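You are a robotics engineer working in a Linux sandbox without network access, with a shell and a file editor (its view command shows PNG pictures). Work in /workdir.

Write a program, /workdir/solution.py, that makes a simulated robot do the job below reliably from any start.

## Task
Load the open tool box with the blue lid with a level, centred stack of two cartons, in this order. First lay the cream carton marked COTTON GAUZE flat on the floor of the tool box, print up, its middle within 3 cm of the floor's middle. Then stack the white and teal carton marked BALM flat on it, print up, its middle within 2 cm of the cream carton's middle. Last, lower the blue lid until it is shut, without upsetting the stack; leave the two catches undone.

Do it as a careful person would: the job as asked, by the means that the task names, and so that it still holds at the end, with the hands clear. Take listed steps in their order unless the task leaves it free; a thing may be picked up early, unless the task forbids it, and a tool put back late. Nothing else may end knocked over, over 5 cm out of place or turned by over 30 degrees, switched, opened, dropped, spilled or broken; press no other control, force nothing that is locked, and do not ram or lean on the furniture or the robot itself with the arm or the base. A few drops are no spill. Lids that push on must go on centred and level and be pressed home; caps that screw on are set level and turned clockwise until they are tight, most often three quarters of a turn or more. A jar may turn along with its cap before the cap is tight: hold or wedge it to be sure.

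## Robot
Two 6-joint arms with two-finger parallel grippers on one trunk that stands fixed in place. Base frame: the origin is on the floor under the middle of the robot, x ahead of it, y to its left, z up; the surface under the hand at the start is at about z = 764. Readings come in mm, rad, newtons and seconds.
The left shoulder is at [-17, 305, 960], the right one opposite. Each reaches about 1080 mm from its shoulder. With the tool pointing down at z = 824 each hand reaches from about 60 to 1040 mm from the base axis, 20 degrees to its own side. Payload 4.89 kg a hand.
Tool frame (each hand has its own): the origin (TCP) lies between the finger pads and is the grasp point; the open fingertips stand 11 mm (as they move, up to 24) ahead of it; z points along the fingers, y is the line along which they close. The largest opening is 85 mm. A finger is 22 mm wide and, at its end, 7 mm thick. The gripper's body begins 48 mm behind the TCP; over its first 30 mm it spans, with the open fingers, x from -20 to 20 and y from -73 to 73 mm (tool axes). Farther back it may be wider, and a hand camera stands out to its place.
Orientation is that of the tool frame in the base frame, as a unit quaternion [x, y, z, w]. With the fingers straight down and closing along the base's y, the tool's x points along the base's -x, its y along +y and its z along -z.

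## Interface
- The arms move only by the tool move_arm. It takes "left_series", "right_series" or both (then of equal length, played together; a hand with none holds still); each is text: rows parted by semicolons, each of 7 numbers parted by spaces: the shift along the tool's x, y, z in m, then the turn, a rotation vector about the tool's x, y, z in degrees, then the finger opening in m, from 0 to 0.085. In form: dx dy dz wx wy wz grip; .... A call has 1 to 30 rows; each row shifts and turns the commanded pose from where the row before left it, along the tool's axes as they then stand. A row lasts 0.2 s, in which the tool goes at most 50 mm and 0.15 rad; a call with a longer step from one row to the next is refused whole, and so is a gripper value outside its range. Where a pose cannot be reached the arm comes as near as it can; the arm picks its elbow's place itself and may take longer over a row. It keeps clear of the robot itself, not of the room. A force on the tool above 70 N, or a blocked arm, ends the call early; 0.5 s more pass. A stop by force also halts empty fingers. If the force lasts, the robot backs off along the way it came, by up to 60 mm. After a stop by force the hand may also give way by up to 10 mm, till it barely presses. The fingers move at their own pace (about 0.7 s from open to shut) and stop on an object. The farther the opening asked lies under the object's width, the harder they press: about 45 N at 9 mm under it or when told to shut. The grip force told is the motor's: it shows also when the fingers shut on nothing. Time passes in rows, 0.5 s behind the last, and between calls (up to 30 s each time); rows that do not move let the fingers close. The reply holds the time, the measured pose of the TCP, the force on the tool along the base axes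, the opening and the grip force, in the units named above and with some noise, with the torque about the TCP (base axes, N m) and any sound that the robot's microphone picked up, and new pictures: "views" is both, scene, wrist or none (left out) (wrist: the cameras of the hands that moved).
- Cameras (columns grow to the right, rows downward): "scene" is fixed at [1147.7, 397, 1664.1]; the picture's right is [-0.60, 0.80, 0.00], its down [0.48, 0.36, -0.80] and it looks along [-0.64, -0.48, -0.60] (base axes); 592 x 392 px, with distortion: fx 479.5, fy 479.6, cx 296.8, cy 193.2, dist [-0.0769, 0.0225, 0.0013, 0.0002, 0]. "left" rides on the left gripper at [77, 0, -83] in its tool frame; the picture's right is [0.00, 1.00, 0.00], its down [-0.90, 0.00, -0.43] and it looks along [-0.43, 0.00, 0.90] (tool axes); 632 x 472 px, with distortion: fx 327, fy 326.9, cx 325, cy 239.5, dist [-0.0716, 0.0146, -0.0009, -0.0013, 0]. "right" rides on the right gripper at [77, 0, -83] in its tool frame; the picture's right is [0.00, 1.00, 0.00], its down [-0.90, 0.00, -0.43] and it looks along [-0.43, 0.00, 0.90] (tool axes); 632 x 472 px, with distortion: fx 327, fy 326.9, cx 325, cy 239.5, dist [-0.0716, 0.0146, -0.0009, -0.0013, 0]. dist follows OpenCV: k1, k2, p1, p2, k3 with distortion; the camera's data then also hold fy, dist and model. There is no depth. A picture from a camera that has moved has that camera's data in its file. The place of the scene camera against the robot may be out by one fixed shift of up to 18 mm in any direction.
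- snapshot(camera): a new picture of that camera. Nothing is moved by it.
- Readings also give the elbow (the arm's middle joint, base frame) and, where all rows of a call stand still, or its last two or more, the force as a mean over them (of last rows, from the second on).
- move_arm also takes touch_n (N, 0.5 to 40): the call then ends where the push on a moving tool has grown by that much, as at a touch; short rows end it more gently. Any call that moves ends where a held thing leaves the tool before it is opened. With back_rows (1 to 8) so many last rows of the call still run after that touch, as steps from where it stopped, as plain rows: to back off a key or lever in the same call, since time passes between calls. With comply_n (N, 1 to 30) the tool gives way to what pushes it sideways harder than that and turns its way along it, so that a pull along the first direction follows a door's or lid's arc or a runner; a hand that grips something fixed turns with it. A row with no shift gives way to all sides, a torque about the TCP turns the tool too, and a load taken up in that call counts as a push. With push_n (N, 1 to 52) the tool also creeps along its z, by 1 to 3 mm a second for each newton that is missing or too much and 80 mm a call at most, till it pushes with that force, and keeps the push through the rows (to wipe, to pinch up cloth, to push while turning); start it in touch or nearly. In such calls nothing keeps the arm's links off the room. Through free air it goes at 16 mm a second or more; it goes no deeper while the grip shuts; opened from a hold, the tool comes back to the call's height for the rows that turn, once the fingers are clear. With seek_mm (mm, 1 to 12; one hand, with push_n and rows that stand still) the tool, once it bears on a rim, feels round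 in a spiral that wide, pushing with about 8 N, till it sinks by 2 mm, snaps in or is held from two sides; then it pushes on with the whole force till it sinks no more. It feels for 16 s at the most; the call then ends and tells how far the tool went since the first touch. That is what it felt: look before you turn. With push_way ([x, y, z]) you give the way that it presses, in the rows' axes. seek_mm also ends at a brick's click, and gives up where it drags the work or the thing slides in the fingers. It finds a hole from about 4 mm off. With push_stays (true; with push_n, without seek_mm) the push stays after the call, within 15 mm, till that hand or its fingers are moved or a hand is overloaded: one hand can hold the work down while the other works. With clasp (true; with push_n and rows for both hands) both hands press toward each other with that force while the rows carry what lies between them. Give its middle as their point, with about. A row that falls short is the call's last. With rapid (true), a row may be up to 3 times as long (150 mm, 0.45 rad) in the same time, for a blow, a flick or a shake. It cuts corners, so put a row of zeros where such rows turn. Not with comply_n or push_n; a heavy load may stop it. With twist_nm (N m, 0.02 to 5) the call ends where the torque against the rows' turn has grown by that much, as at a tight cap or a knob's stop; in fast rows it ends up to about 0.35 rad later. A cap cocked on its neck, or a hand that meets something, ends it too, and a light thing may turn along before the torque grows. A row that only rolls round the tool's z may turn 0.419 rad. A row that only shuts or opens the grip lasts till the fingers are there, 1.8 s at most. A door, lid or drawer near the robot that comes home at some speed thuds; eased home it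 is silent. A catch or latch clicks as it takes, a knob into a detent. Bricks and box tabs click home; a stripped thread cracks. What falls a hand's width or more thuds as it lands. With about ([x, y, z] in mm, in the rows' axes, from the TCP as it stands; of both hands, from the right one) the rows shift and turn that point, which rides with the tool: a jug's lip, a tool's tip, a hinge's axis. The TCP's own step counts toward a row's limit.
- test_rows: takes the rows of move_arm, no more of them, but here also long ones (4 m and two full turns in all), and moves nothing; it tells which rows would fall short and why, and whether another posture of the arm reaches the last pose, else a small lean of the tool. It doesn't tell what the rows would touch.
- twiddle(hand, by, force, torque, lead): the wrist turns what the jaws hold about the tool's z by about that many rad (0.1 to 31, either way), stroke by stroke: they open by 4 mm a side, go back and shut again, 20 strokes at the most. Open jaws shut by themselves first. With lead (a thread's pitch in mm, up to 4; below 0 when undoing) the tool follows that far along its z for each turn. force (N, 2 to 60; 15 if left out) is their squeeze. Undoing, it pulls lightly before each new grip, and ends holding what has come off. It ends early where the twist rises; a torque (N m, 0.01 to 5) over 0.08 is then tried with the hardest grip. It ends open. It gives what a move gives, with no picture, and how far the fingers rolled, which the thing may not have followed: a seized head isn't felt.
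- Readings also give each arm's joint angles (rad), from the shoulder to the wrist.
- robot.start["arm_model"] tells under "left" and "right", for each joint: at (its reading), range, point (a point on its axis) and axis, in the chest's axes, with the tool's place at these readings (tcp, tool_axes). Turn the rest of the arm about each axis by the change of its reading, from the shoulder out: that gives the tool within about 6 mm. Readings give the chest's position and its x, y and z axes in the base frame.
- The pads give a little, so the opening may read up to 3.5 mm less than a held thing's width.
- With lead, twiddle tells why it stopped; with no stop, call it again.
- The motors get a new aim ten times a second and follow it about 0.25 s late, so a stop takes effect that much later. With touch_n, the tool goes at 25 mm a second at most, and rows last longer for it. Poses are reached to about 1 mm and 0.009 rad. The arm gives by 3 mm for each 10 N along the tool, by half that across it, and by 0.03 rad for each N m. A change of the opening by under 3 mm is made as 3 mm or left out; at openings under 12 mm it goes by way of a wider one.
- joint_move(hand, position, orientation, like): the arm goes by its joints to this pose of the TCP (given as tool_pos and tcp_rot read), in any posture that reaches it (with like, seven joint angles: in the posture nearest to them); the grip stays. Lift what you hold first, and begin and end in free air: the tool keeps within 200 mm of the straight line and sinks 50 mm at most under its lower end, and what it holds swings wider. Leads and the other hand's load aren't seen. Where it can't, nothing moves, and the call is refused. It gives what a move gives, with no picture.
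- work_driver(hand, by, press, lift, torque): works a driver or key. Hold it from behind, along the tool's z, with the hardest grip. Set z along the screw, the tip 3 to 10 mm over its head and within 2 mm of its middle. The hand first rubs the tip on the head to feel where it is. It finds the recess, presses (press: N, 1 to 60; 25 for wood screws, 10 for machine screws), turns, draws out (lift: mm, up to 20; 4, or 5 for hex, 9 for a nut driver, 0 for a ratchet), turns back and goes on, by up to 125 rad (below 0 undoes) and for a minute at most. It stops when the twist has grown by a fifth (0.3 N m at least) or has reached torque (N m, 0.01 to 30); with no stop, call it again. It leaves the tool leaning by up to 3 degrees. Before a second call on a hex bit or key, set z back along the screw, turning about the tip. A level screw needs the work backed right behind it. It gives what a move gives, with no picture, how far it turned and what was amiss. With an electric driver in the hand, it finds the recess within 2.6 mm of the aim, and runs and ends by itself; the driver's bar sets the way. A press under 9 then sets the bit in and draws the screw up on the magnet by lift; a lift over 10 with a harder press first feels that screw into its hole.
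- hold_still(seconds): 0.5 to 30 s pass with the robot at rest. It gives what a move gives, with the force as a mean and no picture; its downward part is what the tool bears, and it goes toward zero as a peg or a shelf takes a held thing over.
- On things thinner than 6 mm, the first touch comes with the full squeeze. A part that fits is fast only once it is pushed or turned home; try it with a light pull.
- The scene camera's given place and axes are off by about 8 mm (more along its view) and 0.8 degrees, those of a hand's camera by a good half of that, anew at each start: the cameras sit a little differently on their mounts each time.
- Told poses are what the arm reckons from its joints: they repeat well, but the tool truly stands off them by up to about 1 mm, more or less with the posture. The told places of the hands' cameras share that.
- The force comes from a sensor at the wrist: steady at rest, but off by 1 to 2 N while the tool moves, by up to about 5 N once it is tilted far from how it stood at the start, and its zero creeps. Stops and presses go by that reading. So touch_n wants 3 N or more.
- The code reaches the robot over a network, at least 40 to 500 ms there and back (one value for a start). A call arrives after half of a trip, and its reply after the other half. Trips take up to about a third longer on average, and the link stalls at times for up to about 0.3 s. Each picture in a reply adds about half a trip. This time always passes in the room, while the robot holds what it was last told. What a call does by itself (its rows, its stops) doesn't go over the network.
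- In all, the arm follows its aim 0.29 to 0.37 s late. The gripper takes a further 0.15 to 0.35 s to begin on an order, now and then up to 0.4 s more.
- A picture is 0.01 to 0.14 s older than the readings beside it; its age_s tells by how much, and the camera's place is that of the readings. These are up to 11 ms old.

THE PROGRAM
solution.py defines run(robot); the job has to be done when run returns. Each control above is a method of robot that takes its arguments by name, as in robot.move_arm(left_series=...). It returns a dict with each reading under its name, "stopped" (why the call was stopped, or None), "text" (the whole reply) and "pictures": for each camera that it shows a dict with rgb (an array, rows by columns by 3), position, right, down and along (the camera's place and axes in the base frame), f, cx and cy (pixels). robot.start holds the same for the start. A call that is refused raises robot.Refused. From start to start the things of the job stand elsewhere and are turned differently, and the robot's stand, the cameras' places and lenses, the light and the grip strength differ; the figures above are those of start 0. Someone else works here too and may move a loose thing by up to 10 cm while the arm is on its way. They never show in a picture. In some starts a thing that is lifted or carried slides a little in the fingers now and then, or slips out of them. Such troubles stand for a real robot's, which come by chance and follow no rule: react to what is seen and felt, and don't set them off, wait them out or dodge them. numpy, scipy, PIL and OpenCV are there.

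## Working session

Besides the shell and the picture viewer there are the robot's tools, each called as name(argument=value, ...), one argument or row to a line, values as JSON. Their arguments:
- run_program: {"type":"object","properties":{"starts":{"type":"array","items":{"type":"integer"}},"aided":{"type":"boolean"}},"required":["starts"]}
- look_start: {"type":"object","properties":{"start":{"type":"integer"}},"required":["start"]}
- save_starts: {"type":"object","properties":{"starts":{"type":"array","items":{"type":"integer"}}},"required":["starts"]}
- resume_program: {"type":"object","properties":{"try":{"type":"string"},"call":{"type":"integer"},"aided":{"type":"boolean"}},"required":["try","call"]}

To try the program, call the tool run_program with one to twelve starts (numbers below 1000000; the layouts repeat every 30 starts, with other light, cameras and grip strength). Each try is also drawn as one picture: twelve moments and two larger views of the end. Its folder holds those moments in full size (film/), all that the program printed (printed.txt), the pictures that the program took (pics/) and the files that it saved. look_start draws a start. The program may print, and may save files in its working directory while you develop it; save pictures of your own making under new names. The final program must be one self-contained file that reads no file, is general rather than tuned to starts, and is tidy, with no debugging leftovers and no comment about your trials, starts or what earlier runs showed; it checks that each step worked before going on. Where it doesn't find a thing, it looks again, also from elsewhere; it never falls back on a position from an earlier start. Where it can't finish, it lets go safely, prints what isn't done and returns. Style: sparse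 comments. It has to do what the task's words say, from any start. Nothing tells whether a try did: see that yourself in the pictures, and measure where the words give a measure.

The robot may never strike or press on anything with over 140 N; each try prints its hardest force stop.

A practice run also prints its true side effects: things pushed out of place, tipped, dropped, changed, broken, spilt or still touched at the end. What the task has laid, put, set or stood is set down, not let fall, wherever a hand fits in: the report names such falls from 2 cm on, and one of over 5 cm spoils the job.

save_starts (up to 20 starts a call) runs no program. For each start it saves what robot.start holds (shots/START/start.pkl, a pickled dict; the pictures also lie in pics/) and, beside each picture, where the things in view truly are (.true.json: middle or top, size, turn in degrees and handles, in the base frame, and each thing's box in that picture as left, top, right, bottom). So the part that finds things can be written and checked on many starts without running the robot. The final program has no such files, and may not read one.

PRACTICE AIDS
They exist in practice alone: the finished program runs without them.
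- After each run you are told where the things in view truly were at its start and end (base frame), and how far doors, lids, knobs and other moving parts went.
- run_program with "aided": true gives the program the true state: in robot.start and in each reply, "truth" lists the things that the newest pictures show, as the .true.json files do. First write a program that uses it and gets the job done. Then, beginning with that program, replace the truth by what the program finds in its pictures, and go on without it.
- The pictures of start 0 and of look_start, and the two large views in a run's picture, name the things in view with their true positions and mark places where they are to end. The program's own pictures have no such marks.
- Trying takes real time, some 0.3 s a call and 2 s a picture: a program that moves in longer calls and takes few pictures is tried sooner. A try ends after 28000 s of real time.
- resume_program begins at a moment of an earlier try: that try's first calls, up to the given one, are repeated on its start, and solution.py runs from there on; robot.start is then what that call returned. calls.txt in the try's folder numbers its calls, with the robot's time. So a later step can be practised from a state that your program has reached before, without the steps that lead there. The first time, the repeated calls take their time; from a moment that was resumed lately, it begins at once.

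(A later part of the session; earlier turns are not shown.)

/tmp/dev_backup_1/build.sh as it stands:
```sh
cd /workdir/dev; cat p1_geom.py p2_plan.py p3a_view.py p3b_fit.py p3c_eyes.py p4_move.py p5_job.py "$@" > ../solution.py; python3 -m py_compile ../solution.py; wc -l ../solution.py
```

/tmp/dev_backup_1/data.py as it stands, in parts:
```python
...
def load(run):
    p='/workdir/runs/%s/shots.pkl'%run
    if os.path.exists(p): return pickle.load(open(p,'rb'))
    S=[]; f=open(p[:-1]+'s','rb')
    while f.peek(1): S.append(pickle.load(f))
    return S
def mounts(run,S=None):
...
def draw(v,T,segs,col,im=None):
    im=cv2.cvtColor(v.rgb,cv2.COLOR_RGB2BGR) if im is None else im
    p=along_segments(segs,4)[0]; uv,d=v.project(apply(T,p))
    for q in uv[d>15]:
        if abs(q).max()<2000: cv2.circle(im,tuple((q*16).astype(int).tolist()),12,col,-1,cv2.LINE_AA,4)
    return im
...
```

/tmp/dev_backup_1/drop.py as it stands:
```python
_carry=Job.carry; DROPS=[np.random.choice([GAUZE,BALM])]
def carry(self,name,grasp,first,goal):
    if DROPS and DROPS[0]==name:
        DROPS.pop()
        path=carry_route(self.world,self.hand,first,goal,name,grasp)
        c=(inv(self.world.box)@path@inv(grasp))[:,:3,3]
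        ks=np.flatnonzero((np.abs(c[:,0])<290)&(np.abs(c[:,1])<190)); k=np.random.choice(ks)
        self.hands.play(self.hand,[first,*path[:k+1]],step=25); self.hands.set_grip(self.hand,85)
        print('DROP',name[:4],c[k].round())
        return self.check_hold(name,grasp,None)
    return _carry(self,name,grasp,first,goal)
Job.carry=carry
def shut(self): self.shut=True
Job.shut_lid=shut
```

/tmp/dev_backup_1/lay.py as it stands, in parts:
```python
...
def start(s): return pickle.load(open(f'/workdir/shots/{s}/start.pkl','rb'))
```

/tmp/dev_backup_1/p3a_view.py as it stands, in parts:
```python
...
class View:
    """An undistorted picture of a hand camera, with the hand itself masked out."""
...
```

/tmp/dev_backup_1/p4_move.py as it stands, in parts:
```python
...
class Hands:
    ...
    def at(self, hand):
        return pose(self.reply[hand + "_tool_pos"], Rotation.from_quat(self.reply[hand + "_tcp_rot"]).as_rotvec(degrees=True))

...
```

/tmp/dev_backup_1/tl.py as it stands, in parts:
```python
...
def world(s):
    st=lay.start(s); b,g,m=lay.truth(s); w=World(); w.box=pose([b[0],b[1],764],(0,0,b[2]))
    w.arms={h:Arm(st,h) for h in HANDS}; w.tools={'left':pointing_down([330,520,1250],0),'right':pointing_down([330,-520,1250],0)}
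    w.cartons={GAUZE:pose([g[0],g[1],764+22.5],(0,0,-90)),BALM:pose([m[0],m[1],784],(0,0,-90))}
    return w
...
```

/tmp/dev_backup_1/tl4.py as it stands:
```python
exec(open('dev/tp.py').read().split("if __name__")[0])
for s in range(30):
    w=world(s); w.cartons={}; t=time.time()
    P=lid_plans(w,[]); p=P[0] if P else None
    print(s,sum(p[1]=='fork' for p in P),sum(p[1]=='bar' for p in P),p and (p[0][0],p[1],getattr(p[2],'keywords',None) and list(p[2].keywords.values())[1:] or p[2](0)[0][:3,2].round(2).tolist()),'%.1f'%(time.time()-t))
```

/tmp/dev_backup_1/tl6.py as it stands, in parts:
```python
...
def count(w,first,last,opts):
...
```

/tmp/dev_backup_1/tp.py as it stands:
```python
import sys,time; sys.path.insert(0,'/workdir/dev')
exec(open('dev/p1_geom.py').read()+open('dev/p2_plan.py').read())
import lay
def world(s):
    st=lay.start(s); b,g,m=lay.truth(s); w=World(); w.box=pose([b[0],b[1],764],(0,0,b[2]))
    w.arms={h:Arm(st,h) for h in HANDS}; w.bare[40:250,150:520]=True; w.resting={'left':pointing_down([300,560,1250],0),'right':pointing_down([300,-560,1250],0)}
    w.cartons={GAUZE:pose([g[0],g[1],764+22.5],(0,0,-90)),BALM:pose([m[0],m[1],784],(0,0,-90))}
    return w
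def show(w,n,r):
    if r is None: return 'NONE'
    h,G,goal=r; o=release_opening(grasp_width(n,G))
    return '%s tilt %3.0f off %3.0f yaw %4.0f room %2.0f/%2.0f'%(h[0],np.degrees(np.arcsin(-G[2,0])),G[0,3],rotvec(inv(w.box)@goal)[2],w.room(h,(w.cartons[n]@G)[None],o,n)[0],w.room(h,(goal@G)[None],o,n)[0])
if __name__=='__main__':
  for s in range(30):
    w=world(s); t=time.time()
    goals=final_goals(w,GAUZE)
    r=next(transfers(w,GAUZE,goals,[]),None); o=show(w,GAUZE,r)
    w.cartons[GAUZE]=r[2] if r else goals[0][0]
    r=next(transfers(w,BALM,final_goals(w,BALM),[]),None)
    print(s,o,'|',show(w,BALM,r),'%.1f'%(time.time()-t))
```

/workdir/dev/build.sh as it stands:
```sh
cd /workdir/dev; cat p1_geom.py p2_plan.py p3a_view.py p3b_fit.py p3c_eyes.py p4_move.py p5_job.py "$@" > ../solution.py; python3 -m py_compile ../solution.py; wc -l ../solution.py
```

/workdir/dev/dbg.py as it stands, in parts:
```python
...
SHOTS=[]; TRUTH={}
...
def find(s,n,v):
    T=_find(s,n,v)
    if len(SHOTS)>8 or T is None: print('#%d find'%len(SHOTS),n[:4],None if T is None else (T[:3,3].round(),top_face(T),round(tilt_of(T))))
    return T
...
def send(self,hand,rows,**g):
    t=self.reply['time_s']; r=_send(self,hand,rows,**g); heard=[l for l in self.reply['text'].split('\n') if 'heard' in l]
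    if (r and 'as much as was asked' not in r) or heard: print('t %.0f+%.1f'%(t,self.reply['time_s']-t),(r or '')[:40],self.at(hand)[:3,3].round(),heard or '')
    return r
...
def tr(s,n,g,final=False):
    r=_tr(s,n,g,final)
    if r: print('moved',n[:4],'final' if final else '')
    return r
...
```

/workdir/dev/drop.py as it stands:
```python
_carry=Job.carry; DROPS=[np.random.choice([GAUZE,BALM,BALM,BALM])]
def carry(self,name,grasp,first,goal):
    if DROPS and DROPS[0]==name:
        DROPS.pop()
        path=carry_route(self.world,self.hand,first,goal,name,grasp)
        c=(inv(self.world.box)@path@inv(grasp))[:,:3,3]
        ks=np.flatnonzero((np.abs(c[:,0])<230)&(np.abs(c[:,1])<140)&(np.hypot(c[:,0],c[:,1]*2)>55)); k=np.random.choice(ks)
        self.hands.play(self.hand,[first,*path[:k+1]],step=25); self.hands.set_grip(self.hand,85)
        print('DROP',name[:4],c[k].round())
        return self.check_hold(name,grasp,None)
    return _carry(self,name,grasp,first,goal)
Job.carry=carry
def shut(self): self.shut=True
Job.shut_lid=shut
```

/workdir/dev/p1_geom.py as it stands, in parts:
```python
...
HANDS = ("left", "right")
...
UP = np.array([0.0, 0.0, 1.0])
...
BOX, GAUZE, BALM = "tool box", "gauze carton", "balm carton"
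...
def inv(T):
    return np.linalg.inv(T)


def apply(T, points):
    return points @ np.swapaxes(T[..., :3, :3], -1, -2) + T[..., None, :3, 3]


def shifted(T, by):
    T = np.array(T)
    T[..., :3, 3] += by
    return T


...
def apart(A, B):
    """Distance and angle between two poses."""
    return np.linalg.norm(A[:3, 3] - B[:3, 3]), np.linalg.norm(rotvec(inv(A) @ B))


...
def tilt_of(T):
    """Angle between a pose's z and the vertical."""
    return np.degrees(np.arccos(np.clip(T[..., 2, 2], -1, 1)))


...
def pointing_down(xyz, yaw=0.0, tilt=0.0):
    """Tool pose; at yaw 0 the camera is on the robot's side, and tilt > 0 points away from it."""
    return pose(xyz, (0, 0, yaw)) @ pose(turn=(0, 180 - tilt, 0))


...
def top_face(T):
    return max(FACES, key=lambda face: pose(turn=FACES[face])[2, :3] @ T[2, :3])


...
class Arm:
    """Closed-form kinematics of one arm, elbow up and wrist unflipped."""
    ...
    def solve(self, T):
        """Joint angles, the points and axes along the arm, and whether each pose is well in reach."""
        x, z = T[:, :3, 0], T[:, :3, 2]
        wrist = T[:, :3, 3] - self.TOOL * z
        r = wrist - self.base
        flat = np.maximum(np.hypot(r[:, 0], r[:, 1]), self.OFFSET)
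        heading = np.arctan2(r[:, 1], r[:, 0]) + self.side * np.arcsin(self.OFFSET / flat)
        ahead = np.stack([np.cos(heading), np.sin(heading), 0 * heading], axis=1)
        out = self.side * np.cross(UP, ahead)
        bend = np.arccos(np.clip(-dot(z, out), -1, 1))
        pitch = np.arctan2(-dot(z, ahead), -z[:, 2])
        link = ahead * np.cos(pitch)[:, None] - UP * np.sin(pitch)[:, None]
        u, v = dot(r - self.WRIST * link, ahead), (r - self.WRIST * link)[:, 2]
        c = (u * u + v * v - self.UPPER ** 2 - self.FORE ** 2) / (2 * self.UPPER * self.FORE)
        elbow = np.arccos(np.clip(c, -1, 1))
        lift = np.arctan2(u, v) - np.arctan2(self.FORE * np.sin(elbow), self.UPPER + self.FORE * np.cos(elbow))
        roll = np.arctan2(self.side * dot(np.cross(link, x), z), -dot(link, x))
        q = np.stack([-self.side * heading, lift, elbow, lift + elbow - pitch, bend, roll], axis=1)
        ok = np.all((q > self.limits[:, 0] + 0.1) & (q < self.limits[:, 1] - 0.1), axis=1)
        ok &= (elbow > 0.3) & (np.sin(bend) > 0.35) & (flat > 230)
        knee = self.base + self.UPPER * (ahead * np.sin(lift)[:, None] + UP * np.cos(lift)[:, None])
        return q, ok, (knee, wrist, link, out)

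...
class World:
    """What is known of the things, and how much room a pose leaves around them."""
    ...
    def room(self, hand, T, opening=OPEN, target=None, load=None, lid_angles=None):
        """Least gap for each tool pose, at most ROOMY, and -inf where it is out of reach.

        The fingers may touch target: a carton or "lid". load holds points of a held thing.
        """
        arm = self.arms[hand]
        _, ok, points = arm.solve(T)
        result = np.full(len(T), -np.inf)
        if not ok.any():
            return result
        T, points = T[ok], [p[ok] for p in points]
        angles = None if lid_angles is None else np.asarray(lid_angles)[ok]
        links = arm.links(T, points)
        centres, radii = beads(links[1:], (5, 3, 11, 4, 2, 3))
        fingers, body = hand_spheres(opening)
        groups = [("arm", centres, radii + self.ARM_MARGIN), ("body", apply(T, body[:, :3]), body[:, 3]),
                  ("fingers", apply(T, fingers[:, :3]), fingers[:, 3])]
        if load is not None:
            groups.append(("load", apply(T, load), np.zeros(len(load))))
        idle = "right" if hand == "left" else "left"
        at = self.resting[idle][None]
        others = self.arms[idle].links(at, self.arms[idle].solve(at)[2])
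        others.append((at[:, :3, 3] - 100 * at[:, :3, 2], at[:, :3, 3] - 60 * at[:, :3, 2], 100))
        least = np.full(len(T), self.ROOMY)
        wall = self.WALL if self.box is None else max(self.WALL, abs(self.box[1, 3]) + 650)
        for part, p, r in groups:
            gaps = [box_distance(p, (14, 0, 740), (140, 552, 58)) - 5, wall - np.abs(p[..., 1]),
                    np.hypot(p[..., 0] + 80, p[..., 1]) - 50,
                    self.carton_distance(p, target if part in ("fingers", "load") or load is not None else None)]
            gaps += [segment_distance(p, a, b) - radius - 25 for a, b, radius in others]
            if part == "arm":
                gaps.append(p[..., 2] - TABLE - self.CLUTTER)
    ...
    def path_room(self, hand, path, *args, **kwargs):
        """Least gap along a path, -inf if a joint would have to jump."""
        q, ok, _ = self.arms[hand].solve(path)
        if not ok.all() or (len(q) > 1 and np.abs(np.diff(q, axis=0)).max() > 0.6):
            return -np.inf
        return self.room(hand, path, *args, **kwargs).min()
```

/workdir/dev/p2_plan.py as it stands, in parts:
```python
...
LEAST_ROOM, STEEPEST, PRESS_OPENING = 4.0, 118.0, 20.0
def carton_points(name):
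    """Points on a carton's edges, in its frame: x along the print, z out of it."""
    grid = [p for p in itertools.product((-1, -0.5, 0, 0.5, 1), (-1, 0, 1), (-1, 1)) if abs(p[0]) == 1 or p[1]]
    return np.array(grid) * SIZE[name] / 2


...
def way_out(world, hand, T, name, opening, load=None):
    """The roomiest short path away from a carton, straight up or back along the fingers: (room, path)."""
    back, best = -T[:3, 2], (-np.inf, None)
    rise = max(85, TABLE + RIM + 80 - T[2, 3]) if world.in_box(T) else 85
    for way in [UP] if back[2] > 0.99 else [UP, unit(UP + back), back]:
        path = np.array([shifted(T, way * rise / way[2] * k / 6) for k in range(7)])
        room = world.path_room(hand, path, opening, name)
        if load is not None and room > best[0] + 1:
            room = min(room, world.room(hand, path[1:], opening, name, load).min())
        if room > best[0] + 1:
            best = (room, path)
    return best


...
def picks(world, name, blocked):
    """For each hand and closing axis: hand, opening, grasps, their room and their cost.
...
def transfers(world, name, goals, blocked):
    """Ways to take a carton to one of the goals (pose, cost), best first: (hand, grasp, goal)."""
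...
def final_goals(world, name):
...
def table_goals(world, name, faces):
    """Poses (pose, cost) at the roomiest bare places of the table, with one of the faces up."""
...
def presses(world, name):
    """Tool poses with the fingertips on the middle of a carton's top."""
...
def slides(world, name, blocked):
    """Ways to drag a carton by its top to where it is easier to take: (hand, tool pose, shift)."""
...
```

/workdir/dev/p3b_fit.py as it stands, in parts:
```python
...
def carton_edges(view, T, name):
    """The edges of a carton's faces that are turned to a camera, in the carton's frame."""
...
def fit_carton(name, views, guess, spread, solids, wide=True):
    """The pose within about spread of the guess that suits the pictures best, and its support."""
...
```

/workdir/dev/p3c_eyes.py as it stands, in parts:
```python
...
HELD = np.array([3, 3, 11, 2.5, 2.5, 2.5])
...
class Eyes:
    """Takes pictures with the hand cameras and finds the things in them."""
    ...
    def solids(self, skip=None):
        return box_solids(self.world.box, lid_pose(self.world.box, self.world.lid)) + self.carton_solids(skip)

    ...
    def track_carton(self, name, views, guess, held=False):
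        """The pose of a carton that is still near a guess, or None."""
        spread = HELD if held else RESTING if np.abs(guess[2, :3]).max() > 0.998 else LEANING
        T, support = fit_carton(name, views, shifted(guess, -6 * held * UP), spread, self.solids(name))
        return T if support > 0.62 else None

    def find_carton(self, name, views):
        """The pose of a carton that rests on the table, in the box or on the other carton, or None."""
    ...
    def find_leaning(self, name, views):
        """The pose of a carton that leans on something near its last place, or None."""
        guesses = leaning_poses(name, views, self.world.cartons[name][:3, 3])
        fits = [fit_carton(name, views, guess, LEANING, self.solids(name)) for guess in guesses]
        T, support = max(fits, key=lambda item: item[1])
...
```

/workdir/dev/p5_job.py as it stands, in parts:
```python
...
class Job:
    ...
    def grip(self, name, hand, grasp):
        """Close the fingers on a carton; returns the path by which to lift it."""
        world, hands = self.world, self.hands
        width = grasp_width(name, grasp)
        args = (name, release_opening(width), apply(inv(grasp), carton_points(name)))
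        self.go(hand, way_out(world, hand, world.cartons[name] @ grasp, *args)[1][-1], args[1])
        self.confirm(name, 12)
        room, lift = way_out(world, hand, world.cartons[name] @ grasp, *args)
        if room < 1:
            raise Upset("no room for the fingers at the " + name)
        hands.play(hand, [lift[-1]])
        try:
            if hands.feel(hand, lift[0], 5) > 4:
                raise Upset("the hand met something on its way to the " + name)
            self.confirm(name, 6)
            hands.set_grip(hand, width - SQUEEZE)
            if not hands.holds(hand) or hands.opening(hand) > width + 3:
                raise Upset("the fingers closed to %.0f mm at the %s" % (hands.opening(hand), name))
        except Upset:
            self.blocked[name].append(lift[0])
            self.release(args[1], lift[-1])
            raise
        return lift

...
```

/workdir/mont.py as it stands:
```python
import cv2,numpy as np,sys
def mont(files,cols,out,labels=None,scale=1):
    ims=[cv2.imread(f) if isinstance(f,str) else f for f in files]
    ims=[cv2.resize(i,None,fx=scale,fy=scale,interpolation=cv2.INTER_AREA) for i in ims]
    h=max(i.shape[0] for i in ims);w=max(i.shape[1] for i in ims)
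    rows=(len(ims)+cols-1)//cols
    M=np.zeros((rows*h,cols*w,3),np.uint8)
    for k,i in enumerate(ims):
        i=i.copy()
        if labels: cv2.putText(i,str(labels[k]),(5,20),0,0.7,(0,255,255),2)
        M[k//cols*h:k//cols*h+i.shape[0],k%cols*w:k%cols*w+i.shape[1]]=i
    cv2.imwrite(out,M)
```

```bash
cd /workdir/dev; python3 - <<'E'
s=open('dbg.py').read()
s=s.replace("""if len(SHOTS)>8 or T is None: print('#%d find'%len(SHOTS),n[:4],None if T is None else (T[:3,3].round(),top_face(T),round(tilt_of(T))))""",
"""if T is None or (n in s.world.cartons and (apart(T,s.world.cartons[n])[0]>6 or apart(T,s.world.cartons[n])[1]>10)): print('#%d'%len(SHOTS),n[0],None if T is None else '%s %s'%(T[:3,3].round(),top_face(T)))""")
s=s.replace("print('t %.0f+%.1f'%(t,self.reply['time_s']-t),(r or '')[:40],self.at(hand)[:3,3].round(),heard or '')","print('t%.0f+%.1f'%(t,self.reply['time_s']-t),(r or '').split(':')[-1][:14],self.at(hand)[:3,3].round(),*heard)")
s=s.replace("print('moved',n[:4],'final' if final else '')","print('mv',n[0],'F' if final else top_face(s.world.cartons[n]))")
open('dbg.py','w').write(s)
E
sh build.sh dbg.py drop.py
```

```text
1636 ../solution.py
```

run_program(
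  starts=[5,7,12,18,19,21,26,27],
  aided=true,
)

```text
start 5: the program ran to its end; ended at 618 s after 191 calls; force stops 0; side effects: none; picture: runs/023_start5/film.png
truly, at the start (base frame, mm): gauze box middle [443.0, -105.0, 786.0], turned -90.0 degrees; balm box middle [288.0, 302.0, 784.0], turned -90.0 degrees; tool box lid middle [488.0, -34.0, 983.0], turned to 105.0 degrees (shut 0.0, open 105.0)
truly, at the end (base frame, mm): gauze box middle [662.0, -46.0, 790.0], turned -3.0 degrees; balm box middle [664.0, -47.0, 833.0], turned 177.0 degrees; tool box lid middle [488.0, -33.0, 983.0], turned to 105.0 degrees (shut 0.0, open 105.0)
truly, parts that move: tool box lid turns from 0 (shut) to 105 (open) degrees: 105 at the start, 105 to 105 on the way, 105 at the end; left tool box catch turns from 0 (shut) to 100 (open) degrees: 100 at the start, 100 to 100 on the way, 100 at the end; right tool box catch turns from 0 (shut) to 100 (open) degrees: 100 at the start, 100 to 100 on the way, 100 at the end; spray bottle trigger turns from 0 (shut) to 20 (open) degrees: -0 at the start, -0 to -0 on the way, -0 at the end
mv g F
t188+2.4  [ 604.   61. 1183.] heard: thud
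DROP balm [102.  54. 412.]
Looking again: the balm carton slipped out of the fingers
#23 b [695.  35. 789.] print
#27 b [695.  59. 788.] back
mv b back
#39 b [330.  77. 822.] end
mv b end
mv b end
mv b print
mv b F
Done.

start 7: the program ran to its end; ended at 313 s after 81 calls; force stops 0; side effects: balm box tipped; balm box was dropped, not set down; picture: runs/023_start7/film.png
truly, at the start (base frame, mm): gauze box middle [266.0, 218.0, 786.0], turned -90.0 degrees; tool box top [751.0, -74.0, 768.0], turned 175.0 degrees; balm box middle [346.0, 299.0, 784.0], turned -90.0 degrees; tool box lid middle [737.0, -248.0, 983.0], turned to 105.0 degrees (shut 0.0, open 105.0)
truly, at the end (base frame, mm): gauze box middle [754.0, -75.0, 790.0], turned -5.0 degrees; balm box middle [627.0, -58.0, 820.0], turned -33.0 degrees; tool box lid middle [737.0, -248.0, 983.0], turned to 105.0 degrees (shut 0.0, open 105.0)
truly, parts that move: tool box lid turns from 0 (shut) to 105 (open) degrees: 105 at the start, 105 to 105 on the way, 105 at the end; right tool box catch turns from 0 (shut) to 100 (open) degrees: 100 at the start, 100 to 100 on the way, 100 at the end; left tool box catch turns from 0 (shut) to 100 (open) degrees: 100 at the start, 100 to 100 on the way, 100 at the end; spray bottle trigger turns from 0 (shut) to 20 (open) degrees: -0 at the start, -0 to -0 on the way, -0 at the end
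Looking again: the gauze carton isn't where it was
#13 g [268. 156. 787.] print
mv g F
DROP balm [ 71. -58. 199.]
Looking again: the balm carton slipped out of the fingers
#24 b None
#24 lean balm None
#27 b None
#27 lean balm None
#30 b None
#30 lean balm (array([627., -57., 820.]), 'other side', 106)
Giving up: no way to take the balm carton
Not done: the balm carton is not in its place; the lid is not shut

start 12: the program ran to its end; ended at 275 s after 96 calls; force stops 0; side effects: none; picture: runs/023_start12/film.png
truly, at the start (base frame, mm): gauze box middle [283.0, -55.0, 786.0], turned -90.0 degrees; tool box top [614.0, -35.0, 768.0], turned -169.0 degrees; balm box middle [352.0, 380.0, 784.0], turned -90.0 degrees; tool box lid middle [649.0, -206.0, 983.0], turned to 105.0 degrees (shut 0.0, open 105.0)
truly, at the end (base frame, mm): gauze box middle [615.0, -36.0, 790.0], turned 11.0 degrees; balm box middle [613.0, -37.0, 833.0], turned -169.0 degrees; tool box lid middle [649.0, -206.0, 983.0], turned to 105.0 degrees (shut 0.0, open 105.0)
truly, parts that move: tool box lid turns from 0 (shut) to 105 (open) degrees: 105 at the start, 105 to 105 on the way, 105 at the end; right tool box catch turns from 0 (shut) to 100 (open) degrees: 100 at the start, 100 to 100 on the way, 100 at the end; left tool box catch turns from 0 (shut) to 100 (open) degrees: 100 at the start, 100 to 100 on the way, 100 at the end; spray bottle trigger turns from 0 (shut) to 20 (open) degrees: -0 at the start, -0 to -0 on the way, -0 at the end
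#14 g [616. -35. 791.] print
mv g F
DROP balm [  43. -115.  199.]
Looking again: the balm carton slipped out of the fingers
#19 b [539.  93. 822.] end
Looking again: the balm carton doesn't sit in the hand as it should
#25 b [547. 118. 822.] end
mv b F
Done.

start 18: the program ran to its end; ended at 276 s after 105 calls; force stops 0; side effects: none; picture: runs/023_start18/film.png
truly, at the start (base frame, mm): gauze box middle [444.0, -26.0, 786.0], turned -90.0 degrees; tool box top [836.0, -108.0, 768.0], turned 172.0 degrees; balm box middle [342.0, 250.0, 784.0], turned -90.0 degrees; tool box lid middle [810.0, -281.0, 983.0], turned to 105.0 degrees (shut 0.0, open 105.0); right tool box catch middle [745.0, 41.0, 855.0], turned to 100.0 degrees (shut 0.0, open 100.0)
truly, at the end (base frame, mm): gauze box middle [834.0, -108.0, 790.0], turned 171.0 degrees; balm box middle [833.0, -107.0, 833.0], turned 172.0 degrees; tool box lid middle [810.0, -281.0, 983.0], turned to 105.0 degrees (shut 0.0, open 105.0)
truly, parts that move: tool box lid turns from 0 (shut) to 105 (open) degrees: 105 at the start, 105 to 105 on the way, 105 at the end; right tool box catch turns from 0 (shut) to 100 (open) degrees: 100 at the start, 100 to 100 on the way, 100 at the end; left tool box catch turns from 0 (shut) to 100 (open) degrees: 100 at the start, 100 to 100 on the way, 100 at the end; spray bottle trigger turns from 0 (shut) to 20 (open) degrees: -0 at the start, -0 to -0 on the way, -0 at the end
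t53+2.6  the held thin [444. -26. 966.] heard: thud
Looking again: the gauze carton slipped out of the fingers
#13 g [443. -26. 787.] print
t92+1.9  the held thin [442. -24. 910.]
Looking again: the gauze carton slipped out of the fingers
#18 g [444. -24. 788.] print
#24 g [ 835. -108.  791.] print
mv g F
t187+4.2  the held thin [375. 232. 971.] heard: thud
DROP balm [ 63. -74. 241.]
Looking again: the balm carton slipped out of the fingers
#29 b [374. 233. 785.] print
#35 b [ 833. -108.  834.] print
mv b F
Done.

start 19: the program ran to its end; ended at 236 s after 72 calls; force stops 0; side effects: none; picture: runs/023_start19/film.png
truly, at the start (base frame, mm): gauze box middle [336.0, 18.0, 786.0], turned -90.0 degrees; tool box top [661.0, -46.0, 768.0], turned 154.0 degrees; balm box middle [353.0, 470.0, 784.0], turned -90.0 degrees; tool box lid middle [584.0, -203.0, 983.0], turned to 105.0 degrees (shut 0.0, open 105.0); right tool box catch middle [620.0, 124.0, 855.0], turned to 100.0 degrees (shut 0.0, open 100.0); tool box middle [661.0, -46.0, 825.0], turned 154.0 degrees
truly, at the end (base frame, mm): gauze box middle [660.0, -47.0, 790.0], turned -26.0 degrees; balm box middle [659.0, -47.0, 833.0], turned -26.0 degrees; tool box lid middle [584.0, -203.0, 983.0], turned to 105.0 degrees (shut 0.0, open 105.0)
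truly, parts that move: tool box lid turns from 0 (shut) to 105 (open) degrees: 105 at the start, 105 to 105 on the way, 105 at the end; right tool box catch turns from 0 (shut) to 100 (open) degrees: 100 at the start, 100 to 100 on the way, 100 at the end; left tool box catch turns from 0 (shut) to 100 (open) degrees: 100 at the start, 100 to 100 on the way, 100 at the end; spray bottle trigger turns from 0 (shut) to 20 (open) degrees: -0 at the start, -0 to -0 on the way, -0 at the end
mv g F
DROP balm [ 163. -104.  199.]
Looking again: the balm carton slipped out of the fingers
#19 b None
#19 lean balm (array([561., 174., 824.]), 'end', 58)
#25 b [661. -47. 834.] print
mv b F
Done.

start 21: the program ran to its end; ended at 339 s after 110 calls; force stops 0; side effects: none; picture: runs/023_start21/film.png
truly, at the start (base frame, mm): gauze box middle [279.0, 22.0, 786.0], turned -90.0 degrees; tool box top [660.0, -153.0, 768.0], turned -30.0 degrees; balm box middle [341.0, 202.0, 784.0], turned -90.0 degrees; tool box lid middle [747.0, -2.0, 983.0], turned to 105.0 degrees (shut 0.0, open 105.0)
truly, at the end (base frame, mm): gauze box middle [661.0, -151.0, 790.0], turned -30.0 degrees; tool box top [660.0, -153.0, 768.0], turned -30.0 degrees; balm box middle [663.0, -150.0, 833.0], turned -30.0 degrees; tool box lid middle [747.0, -2.0, 983.0], turned to 105.0 degrees (shut 0.0, open 105.0)
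truly, parts that move: tool box lid turns from 0 (shut) to 105 (open) degrees: 105 at the start, 105 to 105 on the way, 105 at the end; left tool box catch turns from 0 (shut) to 100 (open) degrees: 100 at the start, 100 to 100 on the way, 100 at the end; right tool box catch turns from 0 (shut) to 100 (open) degrees: 100 at the start, 100 to 100 on the way, 100 at the end; spray bottle trigger turns from 0 (shut) to 20 (open) degrees: -0 at the start, -0 to -0 on the way, -0 at the end
Looking again: the hand met something on its way to the gauze carton
#12 g [353.  56. 787.] print
mv g F
t177+2.2  [ 492.  -32. 1064.] heard: thud
DROP balm [-206.   19.  295.]
Looking again: the balm carton slipped out of the fingers
#23 b [381. -98. 795.] other side
mv b end
#35 b [ 664. -149.  835.] print
mv b F
Done.

start 26: the program ran to its end; ended at 921 s after 295 calls; force stops 0; side effects: none; picture: runs/023_start26/film.png
truly, at the start (base frame, mm): gauze box middle [470.0, 60.0, 786.0], turned -90.0 degrees; tool box top [705.0, -49.0, 768.0], turned -90.0 degrees; balm box middle [329.0, 376.0, 784.0], turned -90.0 degrees; tool box lid middle [880.0, -49.0, 983.0], turned to 105.0 degrees (shut 0.0, open 105.0)
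truly, at the end (base frame, mm): gauze box middle [705.0, -51.0, 790.0], turned -90.0 degrees; balm box middle [329.0, 376.0, 784.0], turned -90.0 degrees; tool box lid middle [880.0, -49.0, 983.0], turned to 105.0 degrees (shut 0.0, open 105.0)
truly, parts that move: tool box lid turns from 0 (shut) to 105 (open) degrees: 105 at the start, 105 to 105 on the way, 105 at the end; right tool box catch turns from 0 (shut) to 100 (open) degrees: 100 at the start, 100 to 100 on the way, 100 at the end; left tool box catch turns from 0 (shut) to 100 (open) degrees: 100 at the start, 100 to 100 on the way, 100 at the end; spray bottle trigger turns from 0 (shut) to 20 (open) degrees: -0 at the start, -0 to -0 on the way, -0 at the end
mv g F
Looking again: no room for the fingers at the balm carton
Looking again: no room for the fingers at the balm carton
Looking again: no room for the fingers at the balm carton
Looking again: no room for the fingers at the balm carton
Looking again: no room for the fingers at the balm carton
Looking again: no room for the fingers at the balm carton
Looking again: no room for the fingers at the balm carton
Looking again: no room for the fingers at the balm carton
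Looking again: no room for the fingers at the balm carton
Looking again: no room for the fingers at the balm carton
Looking again: no room for the fingers at the balm carton
Looking again: no room for the fingers at the balm carton
Looking again: no room for the fingers at the balm carton
Looking again: no room for the fingers at the balm carton
Looking again: no room for the fingers at the balm carton
Looking again: no room for the fingers at the balm carton
Looking again: no room for the fingers at the balm carton
Looking again: no room for the fingers at the balm carton
Looking again: no room for the fingers at the balm carton
Looking again: no room for the fingers at the balm carton
Looking again: no room for the fingers at the balm carton
Looking again: no room for the fingers at the balm carton
Looking again: no room for the fingers at the balm carton
Looking again: no room for the fingers at the balm carton
Looking again: no room for the fingers at the balm carton
Looking again: no room for the fingers at the balm carton
Looking again: no room for the fingers at the balm carton
Looking again: no room for the fingers at the balm carton
Looking again: no room for the fingers at the balm carton
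Giving up: too many tries failed
Not done: the balm carton is not in its place; the lid is not shut

start 27: the program ran to its end; ended at 143 s after 55 calls; force stops 0; side effects: balm box tipped; balm box was dropped, not set down; picture: runs/023_start27/film.png
truly, at the start (base frame, mm): gauze box middle [393.0, 3.0, 786.0], turned -90.0 degrees; tool box top [882.0, -178.0, 768.0], turned 169.0 degrees; balm box middle [271.0, 257.0, 784.0], turned -90.0 degrees; tool box lid middle [849.0, -349.0, 983.0], turned to 105.0 degrees (shut 0.0, open 105.0)
truly, at the end (base frame, mm): gauze box middle [881.0, -182.0, 790.0], turned 170.0 degrees; balm box middle [804.0, -97.0, 799.0], turned 168.0 degrees; tool box lid middle [849.0, -349.0, 983.0], turned to 105.0 degrees (shut 0.0, open 105.0)
truly, parts that move: tool box lid turns from 0 (shut) to 105 (open) degrees: 105 at the start, 105 to 105 on the way, 105 at the end; right tool box catch turns from 0 (shut) to 100 (open) degrees: 100 at the start, 100 to 100 on the way, 100 at the end; spray bottle trigger turns from 0 (shut) to 20 (open) degrees: -0 at the start, -0 to -0 on the way, -0 at the end; left tool box catch turns from 0 (shut) to 100 (open) degrees: 100 at the start, 100 to 100 on the way, 100 at the end
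#14 g [ 878. -180.  790.] print
mv g F
t117+2.0  [ 814. -129.  982.] heard: thud
DROP balm [ 65. -34. 212.]
Looking again: the balm carton slipped out of the fingers
#19 b [802. -97. 799.] side
Giving up: no way to take the balm carton
Not done: the balm carton is not in its place; the lid is not shut
```

```bash
cd /workdir/dev; cat >> data.py <<'E'
def load_some(run,ids):
    S={}; f=open('/workdir/runs/%s/shots.pks'%run,'rb'); i=0
    while f.peek(1) and i<=max(ids):
        s=pickle.load(f)
        if i in ids or i<8: S[i]=s
        i+=1
    M=mounts(run,[S[i] for i in range(8)])
    for s in S.values(): s['view']=View(s['pic'],s['tool'],s['opening'],M[s['cam']])
    return S
def world_of(s,start=0):
    import lay
    w=World(); w.box,w.lid,w.cartons,w.bare=s['box'],s['lid'],dict(s['cartons']),s['bare']
    cwd=os.getcwd(); os.chdir('/workdir'); st=lay.start(start%30); os.chdir(cwd)
    w.arms={h:Arm(st,h) for h in HANDS}; w.resting={'left':pointing_down([300,560,1250],0),'right':pointing_down([300,-560,1250],0)}
    return w
E
cat > t26.py <<'E'
exec(open('data.py').read())
S=load_some('023_start26',range(8,24))
for i in range(8,24): print(i,S[i]['tag'][-25:],S[i]['cam'],S[i]['tool'][:3,3],S[i]['cartons'][BALM][:3,3])
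s=S[14]; w=world_of(s,26); E=Eyes(None,w,None)
hand,grasp,goal=next(transfers(w,BALM,final_goals(w,BALM),[])); print(hand,grasp)
args=(BALM,78,apply(inv(grasp),carton_points(BALM)))
print(way_out(w,hand,w.cartons[BALM]@grasp,*args)[0])
T=E.track_carton(BALM,[s['view']],w.cartons[BALM]); print(T,w.cartons[BALM]); w.cartons[BALM]=T
r,p=way_out(w,hand,T@grasp,*args); print(r); print(w.room(hand,p,78,BALM) if p is not None else None)
print(w.arms[hand].solve((T@grasp)[None])[:2],w.arms[hand].limits.T)
E
python3 t26.py
```

```text
8 tr/transfer/grip/confirm left [470.1  22.2 873. ] [329.9  374.88 784.39]
9 tr/transfer/grip/confirm left [469.6  34.3 786.6] [329.9  374.88 784.39]
10 ance/tr/transfer/set_down left [703.9 -75.  967.3] [329.9  374.88 784.39]
11 again/views_of/views_from left [ 740.7   13.6 1106. ] [329.9  374.88 784.39]
12 again/views_of/views_from left [ 633.1   73.5 1083.7] [329.9  374.88 784.39]
13 again/views_of/views_from left [ 631.4  -50.  1106.5] [329.9  374.88 784.39]
14 tr/transfer/grip/confirm left [329.8 374.3 877.1] [329.9  374.88 784.39]
15 again/views_of/views_from left [ 329.6  448.5 1107.2] [329.67 375.24 782.46]
16 again/views_of/views_from left [ 293.9  312.2 1106.3] [329.67 375.24 782.46]
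17 again/views_of/views_from left [ 392.1  338.5 1106.5] [329.67 375.24 782.46]
18 tr/transfer/grip/confirm left [329.4 374.5 875.8] [329.73 374.8  783.75]
19 again/views_of/views_from left [ 329.3  449.2 1105.5] [329.71 375.28 782.4 ]
20 again/views_of/views_from left [ 293.9  311.7 1105.9] [329.71 375.28 782.4 ]
21 again/views_of/views_from left [ 393.4  338.9 1106.9] [329.71 375.28 782.4 ]
22 tr/transfer/grip/confirm left [329.8 373.5 875.5] [329.78 374.77 784.02]
23 again/views_of/views_from left [ 329.4  448.  1106. ] [329.44 375.22 782.36]
left [[-0.97  0.   -0.26  0.  ]
 [ 0.    1.   -0.    0.  ]
 [ 0.26  0.   -0.97  6.75]
 [ 0.    0.    0.    1.  ]]
15.85454462303472
[[  0.    -1.    -0.   329.67]
 [  1.     0.     0.   375.24]
 [ -0.    -0.     1.   782.46]
 [  0.     0.     0.     1.  ]] [[ -0.    -1.     0.   329.9 ]
 [  1.    -0.     0.   374.88]
 [ -0.     0.     1.   784.39]
 [  0.     0.     0.     1.  ]]
-inf
None
(array([[-0.59, -0.12,  2.77,  2.5 ,  1.35,  0.97]]), array([False])) [[-2.97 -1.66  0.03 -1.15 -2.97 -3.05]
 [ 2.97  1.95  2.86  4.76  2.97  3.05]]
```

```bash
cd /workdir/dev; python3 - <<'E'
def sub(f,a,b):
    s=open(f).read(); assert s.count(a)==1,(f,a,s.count(a)); open(f,'w').write(s.replace(a,b))
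f='p1_geom.py'
sub(f,'''        """Joint angles, the points and axes along the arm, and whether each pose is well in reach."""''',
'''        """Joint angles, roughly how many mm each pose is within easy reach, and points and axes along the arm."""''')
sub(f,'''        ok = np.all((q > self.limits[:, 0] + 0.1) & (q < self.limits[:, 1] - 0.1), axis=1)
        ok &= (elbow > 0.3) & (np.sin(bend) > 0.35) & (flat > 230)
''','''        spare = np.minimum(q - self.limits[:, 0], self.limits[:, 1] - q).min(axis=1)
        slack = np.minimum.reduce([200 * (spare - 0.08), 200 * (np.sin(bend) - 0.33), flat - 226,
                                   self.UPPER + self.FORE - 5 - np.hypot(u, v)])
''')
sub(f,"return q, ok, (knee, wrist, link, out)","return q, slack, (knee, wrist, link, out)")
sub(f,'''        _, ok, points = arm.solve(T)
        result = np.full(len(T), -np.inf)
''','''        _, slack, points = arm.solve(T)
        ok, result = slack > 0, np.full(len(T), -np.inf)
''')
sub(f,"least = np.full(len(T), self.ROOMY)","least = np.minimum(slack[ok], self.ROOMY)")
sub(f,'''        q, ok, _ = self.arms[hand].solve(path)
        if not ok.all() or''','''        q, slack, _ = self.arms[hand].solve(path)
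        if slack.min() <= 0 or''')
f='p5_job.py'
sub(f,'''        if room < 1:
            raise Upset''','''        if room < 1:
            self.blocked[name].append(world.cartons[name] @ grasp)
            raise Upset''')
E
cd ..; python3 dev/tp.py 2>&1 | awk '{printf "%s; ", $0} END{print ""}' | sed 's/  */ /g; s/tilt //g; s/room //g' | fold -w 4000; python3 dev/tl4.py | awk '{printf "%s; ", $0} END{print ""}'; cd dev; cat > t27.py <<'E'
exec(open('data.py').read())
for run,i,st in (('023_start27',18,27),('023_start7',29,7)):
    S=load_some(run,range(i-8,i+1)); s=S[i]; w=world_of(s,st); E=Eyes(None,w,None); V=[S[k]['view'] for k in range(i-(2 if st==27 else 8),i+1)]
    T=E.find_carton(BALM,V) if st==27 else E.find_leaning(BALM,V); w.cartons[BALM]=T
    print(run,(inv(w.box)@T),(inv(w.box)@w.cartons[GAUZE])[:3,3])
    for n in (BALM,GAUZE):
        print(n,[(h,o,r.max().round(1),c.min().round(1)) for h,o,g,r,c in picks(w,n,[])])
        tools=np.array(list(presses(w,n))); print(' press',[w.room(h,tools,PRESS_OPENING,n).max().round(1) for h in HANDS], next(slides(w,n,[]),[0,0,None])[2], len(table_goals(w,n,['print'])),next(transfers(w,n,table_goals(w,n,[top_face(w.cartons[n])]),[]),[None])[0])
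    ims=[draw(v,T,carton_edges(v,T,BALM),(0,255,0)) for v in V[-3:]] if st==27 else ims+[draw(v,T,carton_edges(v,T,BALM),(0,255,0)) for v in V[:3]]
mont(ims,3,'/workdir/m.png',None,0.7)
E
python3 t27.py
```

```text
0 l -15 off 0 yaw -0 12/13 | l -15 off 0 yaw -0 16/13 0.5; 1 l -0 off 0 yaw -0 12/13 | l -0 off 0 yaw -180 16/12 0.3; 2 l -0 off 39 yaw 0 12/13 | l -0 off 0 yaw 0 16/12 0.2; 3 l 15 off 0 yaw 0 7/13 | l -0 off 0 yaw 180 16/12 0.7; 4 l -0 off 0 yaw 0 12/13 | l -0 off 0 yaw 0 16/12 0.2; 5 NONE | l -15 off 0 yaw 0 12/ 5 1.1; 6 l -0 off 0 yaw -0 12/13 | l -0 off 0 yaw -0 11/12 0.7; 7 l -0 off 0 yaw 0 10/13 | l -0 off 0 yaw 0 16/12 0.2; 8 l -0 off 0 yaw 0 12/13 | l -0 off 0 yaw 0 15/12 0.6; 9 l 15 off 0 yaw 180 12/13 | l 15 off 0 yaw 180 16/13 0.2; 10 r -0 off 0 yaw -0 12/13 | r -0 off 0 yaw -0 16/12 0.6; 11 l -0 off 0 yaw 0 12/13 | l -0 off 0 yaw 0 16/12 0.3; 12 l -0 off 0 yaw 0 12/13 | l -0 off 0 yaw 0 14/12 0.3; 13 l -0 off 0 yaw 0 12/13 | l -0 off 0 yaw 0 16/12 0.6; 14 l -0 off 0 yaw 0 12/13 | l -0 off 0 yaw 0 16/12 0.3; 15 l -0 off 0 yaw 0 12/13 | l -0 off 0 yaw 0 16/12 0.3; 16 l -15 off 0 yaw 0 12/13 | l -15 off 0 yaw 0 16/13 0.3; 17 l -0 off 0 yaw -0 12/13 | l -30 off 0 yaw -0 14/13 0.7; 18 l -15 off 0 yaw 0 12/13 | l 15 off 0 yaw 180 16/13 0.3; 19 l -0 off 0 yaw 0 12/13 | l -0 off 0 yaw 0 15/12 0.7; 20 l -30 off 15 yaw -0 9/13 | l -0 off 0 yaw -0 16/12 0.6; 21 r -0 off 0 yaw -0 12/13 | r -0 off 0 yaw -0 16/12 0.7; 22 l -15 off 0 yaw 0 12/13 | l -15 off 0 yaw 0 16/13 0.7; 23 l -0 off 0 yaw -0 12/13 | l -0 off 0 yaw -0 16/12 0.7; 24 l -0 off 0 yaw 0 12/13 | l -0 off 0 yaw 0 16/12 0.6; 25 l -0 off 0 yaw 0 12/13 | l -0 off 0 yaw 0 16/12 0.3; 26 l -15 off 26 yaw 0 9/13 | l -15 off 0 yaw 0 10/13 0.2; 27 l -30 off 15 yaw -0 12/13 | l -30 off 10 yaw -0 14/10 0.9; 28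 l -0 off 0 yaw 0 12/13 | l -0 off 0 yaw 0 16/12 0.3; 29 l 15 off -13 yaw 180 8/13 | l -0 off 0 yaw 0 16/12 0.7; 
0 22 3 ('r', 'fork', [0, (0, 0), 0]) 0.9; 1 7 1 ('l', 'fork', [-15, (-20, -42), 180]) 0.6; 2 8 2 ('l', 'fork', [-15, (-20, -42), 180]) 0.7; 3 17 4 ('l', 'fork', [0, (0, -22), 0]) 0.8; 4 49 1 ('l', 'fork', [0, (0, -22), 0]) 1.1; 5 0 3 ('l', 'bar', [-0.26, 0.25, -0.93]) 0.6; 6 14 5 ('l', 'fork', [0, (0, -22), 0]) 0.7; 7 13 4 ('l', 'fork', [0, (-20, -42), 180]) 0.6; 8 11 2 ('l', 'fork', [0, (-20, -42), 180]) 0.6; 9 18 3 ('r', 'fork', [0, (-20, 0), 0]) 0.7; 10 25 0 ('r', 'fork', [-15, (0, 42), 0]) 0.7; 11 11 2 ('l', 'fork', [0, (-20, -42), 180]) 0.6; 12 37 0 ('r', 'fork', [0, (0, 0), 0]) 1.0; 13 6 2 ('r', 'fork', [0, (-20, 0), 0]) 0.6; 14 28 0 ('r', 'fork', [0, (0, 0), 0]) 0.8; 15 28 0 ('l', 'fork', [-15, (0, -22), 0]) 0.9; 16 6 0 ('r', 'fork', [0, (-20, 0), 0]) 0.6; 17 25 5 ('l', 'fork', [-15, (0, -22), 0]) 0.9; 18 0 2 ('r', 'bar', [-0.67, 0.19, -0.72]) 0.4; 19 5 0 ('l', 'fork', [0, (-20, -22), 0]) 0.7; 20 32 2 ('r', 'fork', [0, (0, 0), 0]) 1.0; 21 40 0 ('r', 'fork', [0, (0, 42), 0]) 0.8; 22 18 0 ('r', 'fork', [0, (0, 0), 0]) 0.8; 23 27 4 ('l', 'fork', [-15, (0, -22), 0]) 0.8; 24 8 2 ('l', 'fork', [-15, (-20, -42), 180]) 0.7; 25 11 2 ('l', 'fork', [0, (-20, -42), 180]) 0.6; 26 13 0 ('r', 'fork', [-30, (0, -22), 0]) 0.8; 27 0 2 ('r', 'bar', [-0.67, 0.19, -0.72]) 0.3; 28 18 0 ('r', 'fork', [0, (0, 0), 0]) 0.9; 29 22 2 ('r', 'fork', [0, (-20, 0), 180]) 0.8; 
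023_start27 [[  1.     0.    -0.02  92.67]
 [ -0.02   0.    -1.   -66.6 ]
 [ -0.     1.     0.    34.81]
 [  0.     0.     0.     1.  ]] [ 1.86  0.8  26.29]
balm carton [('left', np.float64(56.0), np.float64(-15.7), np.float64(17.6)), ('right', np.float64(56.0), np.float64(-18.5), np.float64(18.2))]
 press [np.float64(1.4), np.float64(-3.8)] None 24 None
gauze carton [('left', 85.0, np.float64(-5.1), np.float64(16.5)), ('right', 85.0, np.float64(-29.6), np.float64(34.7))]
 press [np.float64(13.0), np.float64(3.6)] None 24 None
023_start7 [[  0.85  -0.36   0.39 123.76]
 [ -0.46  -0.13   0.88  -7.43]
 [ -0.26  -0.93  -0.27  56.17]
 [  0.     0.     0.     1.  ]] [-1.33 -2.12 25.66]
balm carton [('left', np.float64(56.0), np.float64(11.1), np.float64(5.1)), ('right', np.float64(56.0), np.float64(-4.4), np.float64(20.0))]
 press [np.float64(25.0), np.float64(17.4)] None 24 None
gauze carton [('left', 85.0, np.float64(10.9), np.float64(2.8)), ('right', 85.0, np.float64(-45.4), np.float64(36.7))]
 press [np.float64(25.0), np.float64(0.3)] None 24 None
```

View /workdir/m.png

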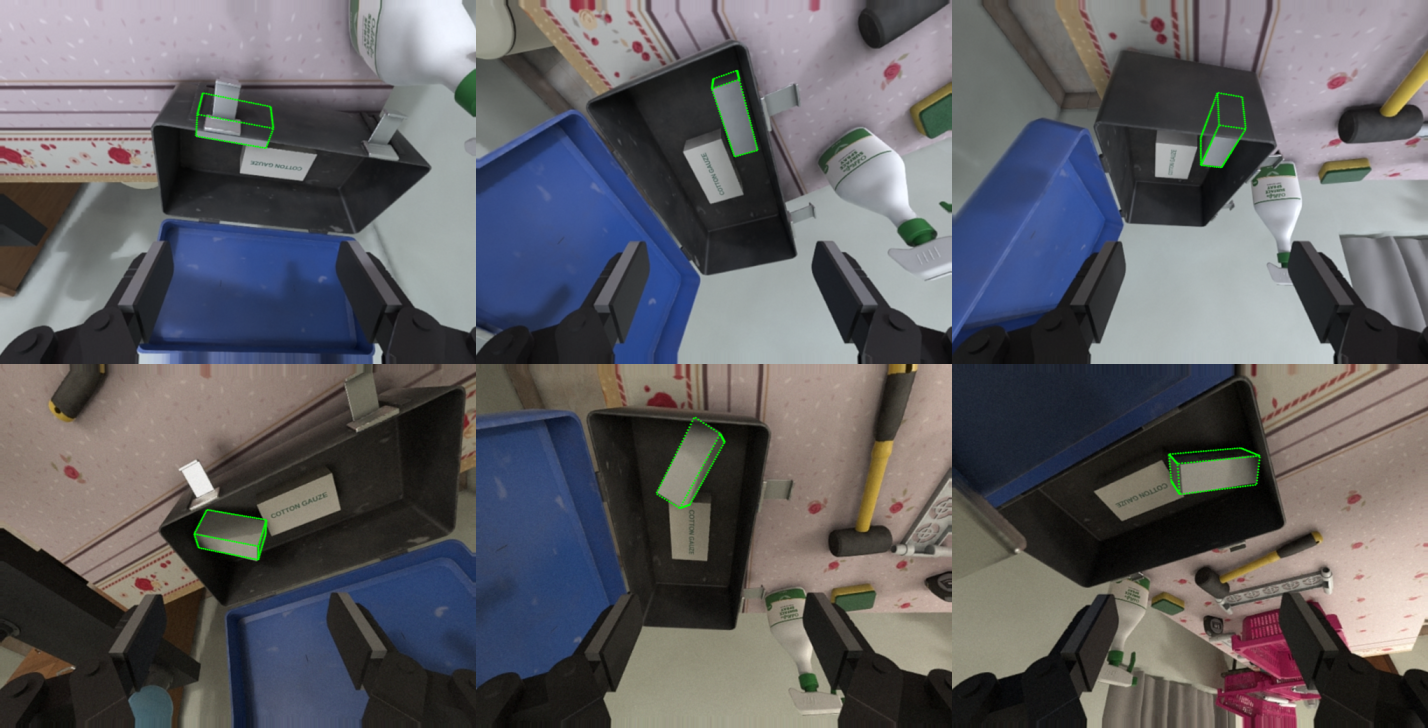

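```bash
cd /workdir/dev; python3 - <<'E'
def sub(f,a,b):
    s=open(f).read(); assert s.count(a)==1,(f,a,s.count(a)); open(f,'w').write(s.replace(a,b))
sub('p2_plan.py','''            room = min(room, world.room(hand, path[1:], opening, name, load).min())
''','''            gaps = world.room(hand, path, opening, name, load)
            room = min(room, gaps[1:].min() + max(6 - gaps[0], 0))  # it may go on touching what it lies against
''')
E
python3 t27.py | grep press; cat > t12.py <<'E'
exec(open('data.py').read())
S=load_some('023_start12',range(18,30)); ims=[]
for i in range(18,30):
    s=S[i]
    if s['tag'].endswith('set_down'):
        w=world_of(s,12); E=Eyes(None,w,None); g=inv(S[i-1]['cartons'][BALM])@S[i-1]['tool']; guess=s['tool']@inv(g); v=s['view']
        T,sup=fit_carton(BALM,[v],shifted(guess,-6*UP),HELD,E.solids(BALM)); print(i,sup,apart(T,guess),guess[:3,3],T[:3,3],s['truth']['balm box'],s['opening'],tilt_of(s['tool']))
        ims.append(draw(v,T,carton_edges(v,T,BALM),(0,255,0),draw(v,guess,carton_edges(v,guess,BALM),(0,0,255))))
mont(ims,2,'/workdir/m.png',None,1)
E
python3 t12.py
```

```text
 press [np.float64(1.4), np.float64(-3.8)] None 24 None
 press [np.float64(13.0), np.float64(3.6)] None 24 None
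 press [np.float64(25.0), np.float64(17.4)] None 24 left
 press [np.float64(25.0), np.float64(0.3)] None 24 left
21 0.5253565854952336 (np.float64(8.112550697508524), np.float64(3.5529665503565915)) [616.56 -35.71 956.3 ] [622.93 -40.42 954.54] {'name': 'balm box', 'centre': [650.0, -29.0, 949.0], 'size': [115.0, 62.0, 40.0], 'yaw': -169.0, 'tilt': 8, 'foot_top_z': [921.0, 977.0]} 61.2 135.35401376889374
27 0.914842545160182 (np.float64(3.105384281587232), np.float64(1.506137595132293)) [615.95 -35.87 956.59] [617.95 -34.81 954.46] {'name': 'balm box', 'centre': [615.0, -36.0, 956.0], 'size': [115.0, 62.0, 40.0], 'yaw': -169.0, 'tilt': 1, 'foot_top_z': [935.0, 977.0]} 61.2 134.82009702124012
```

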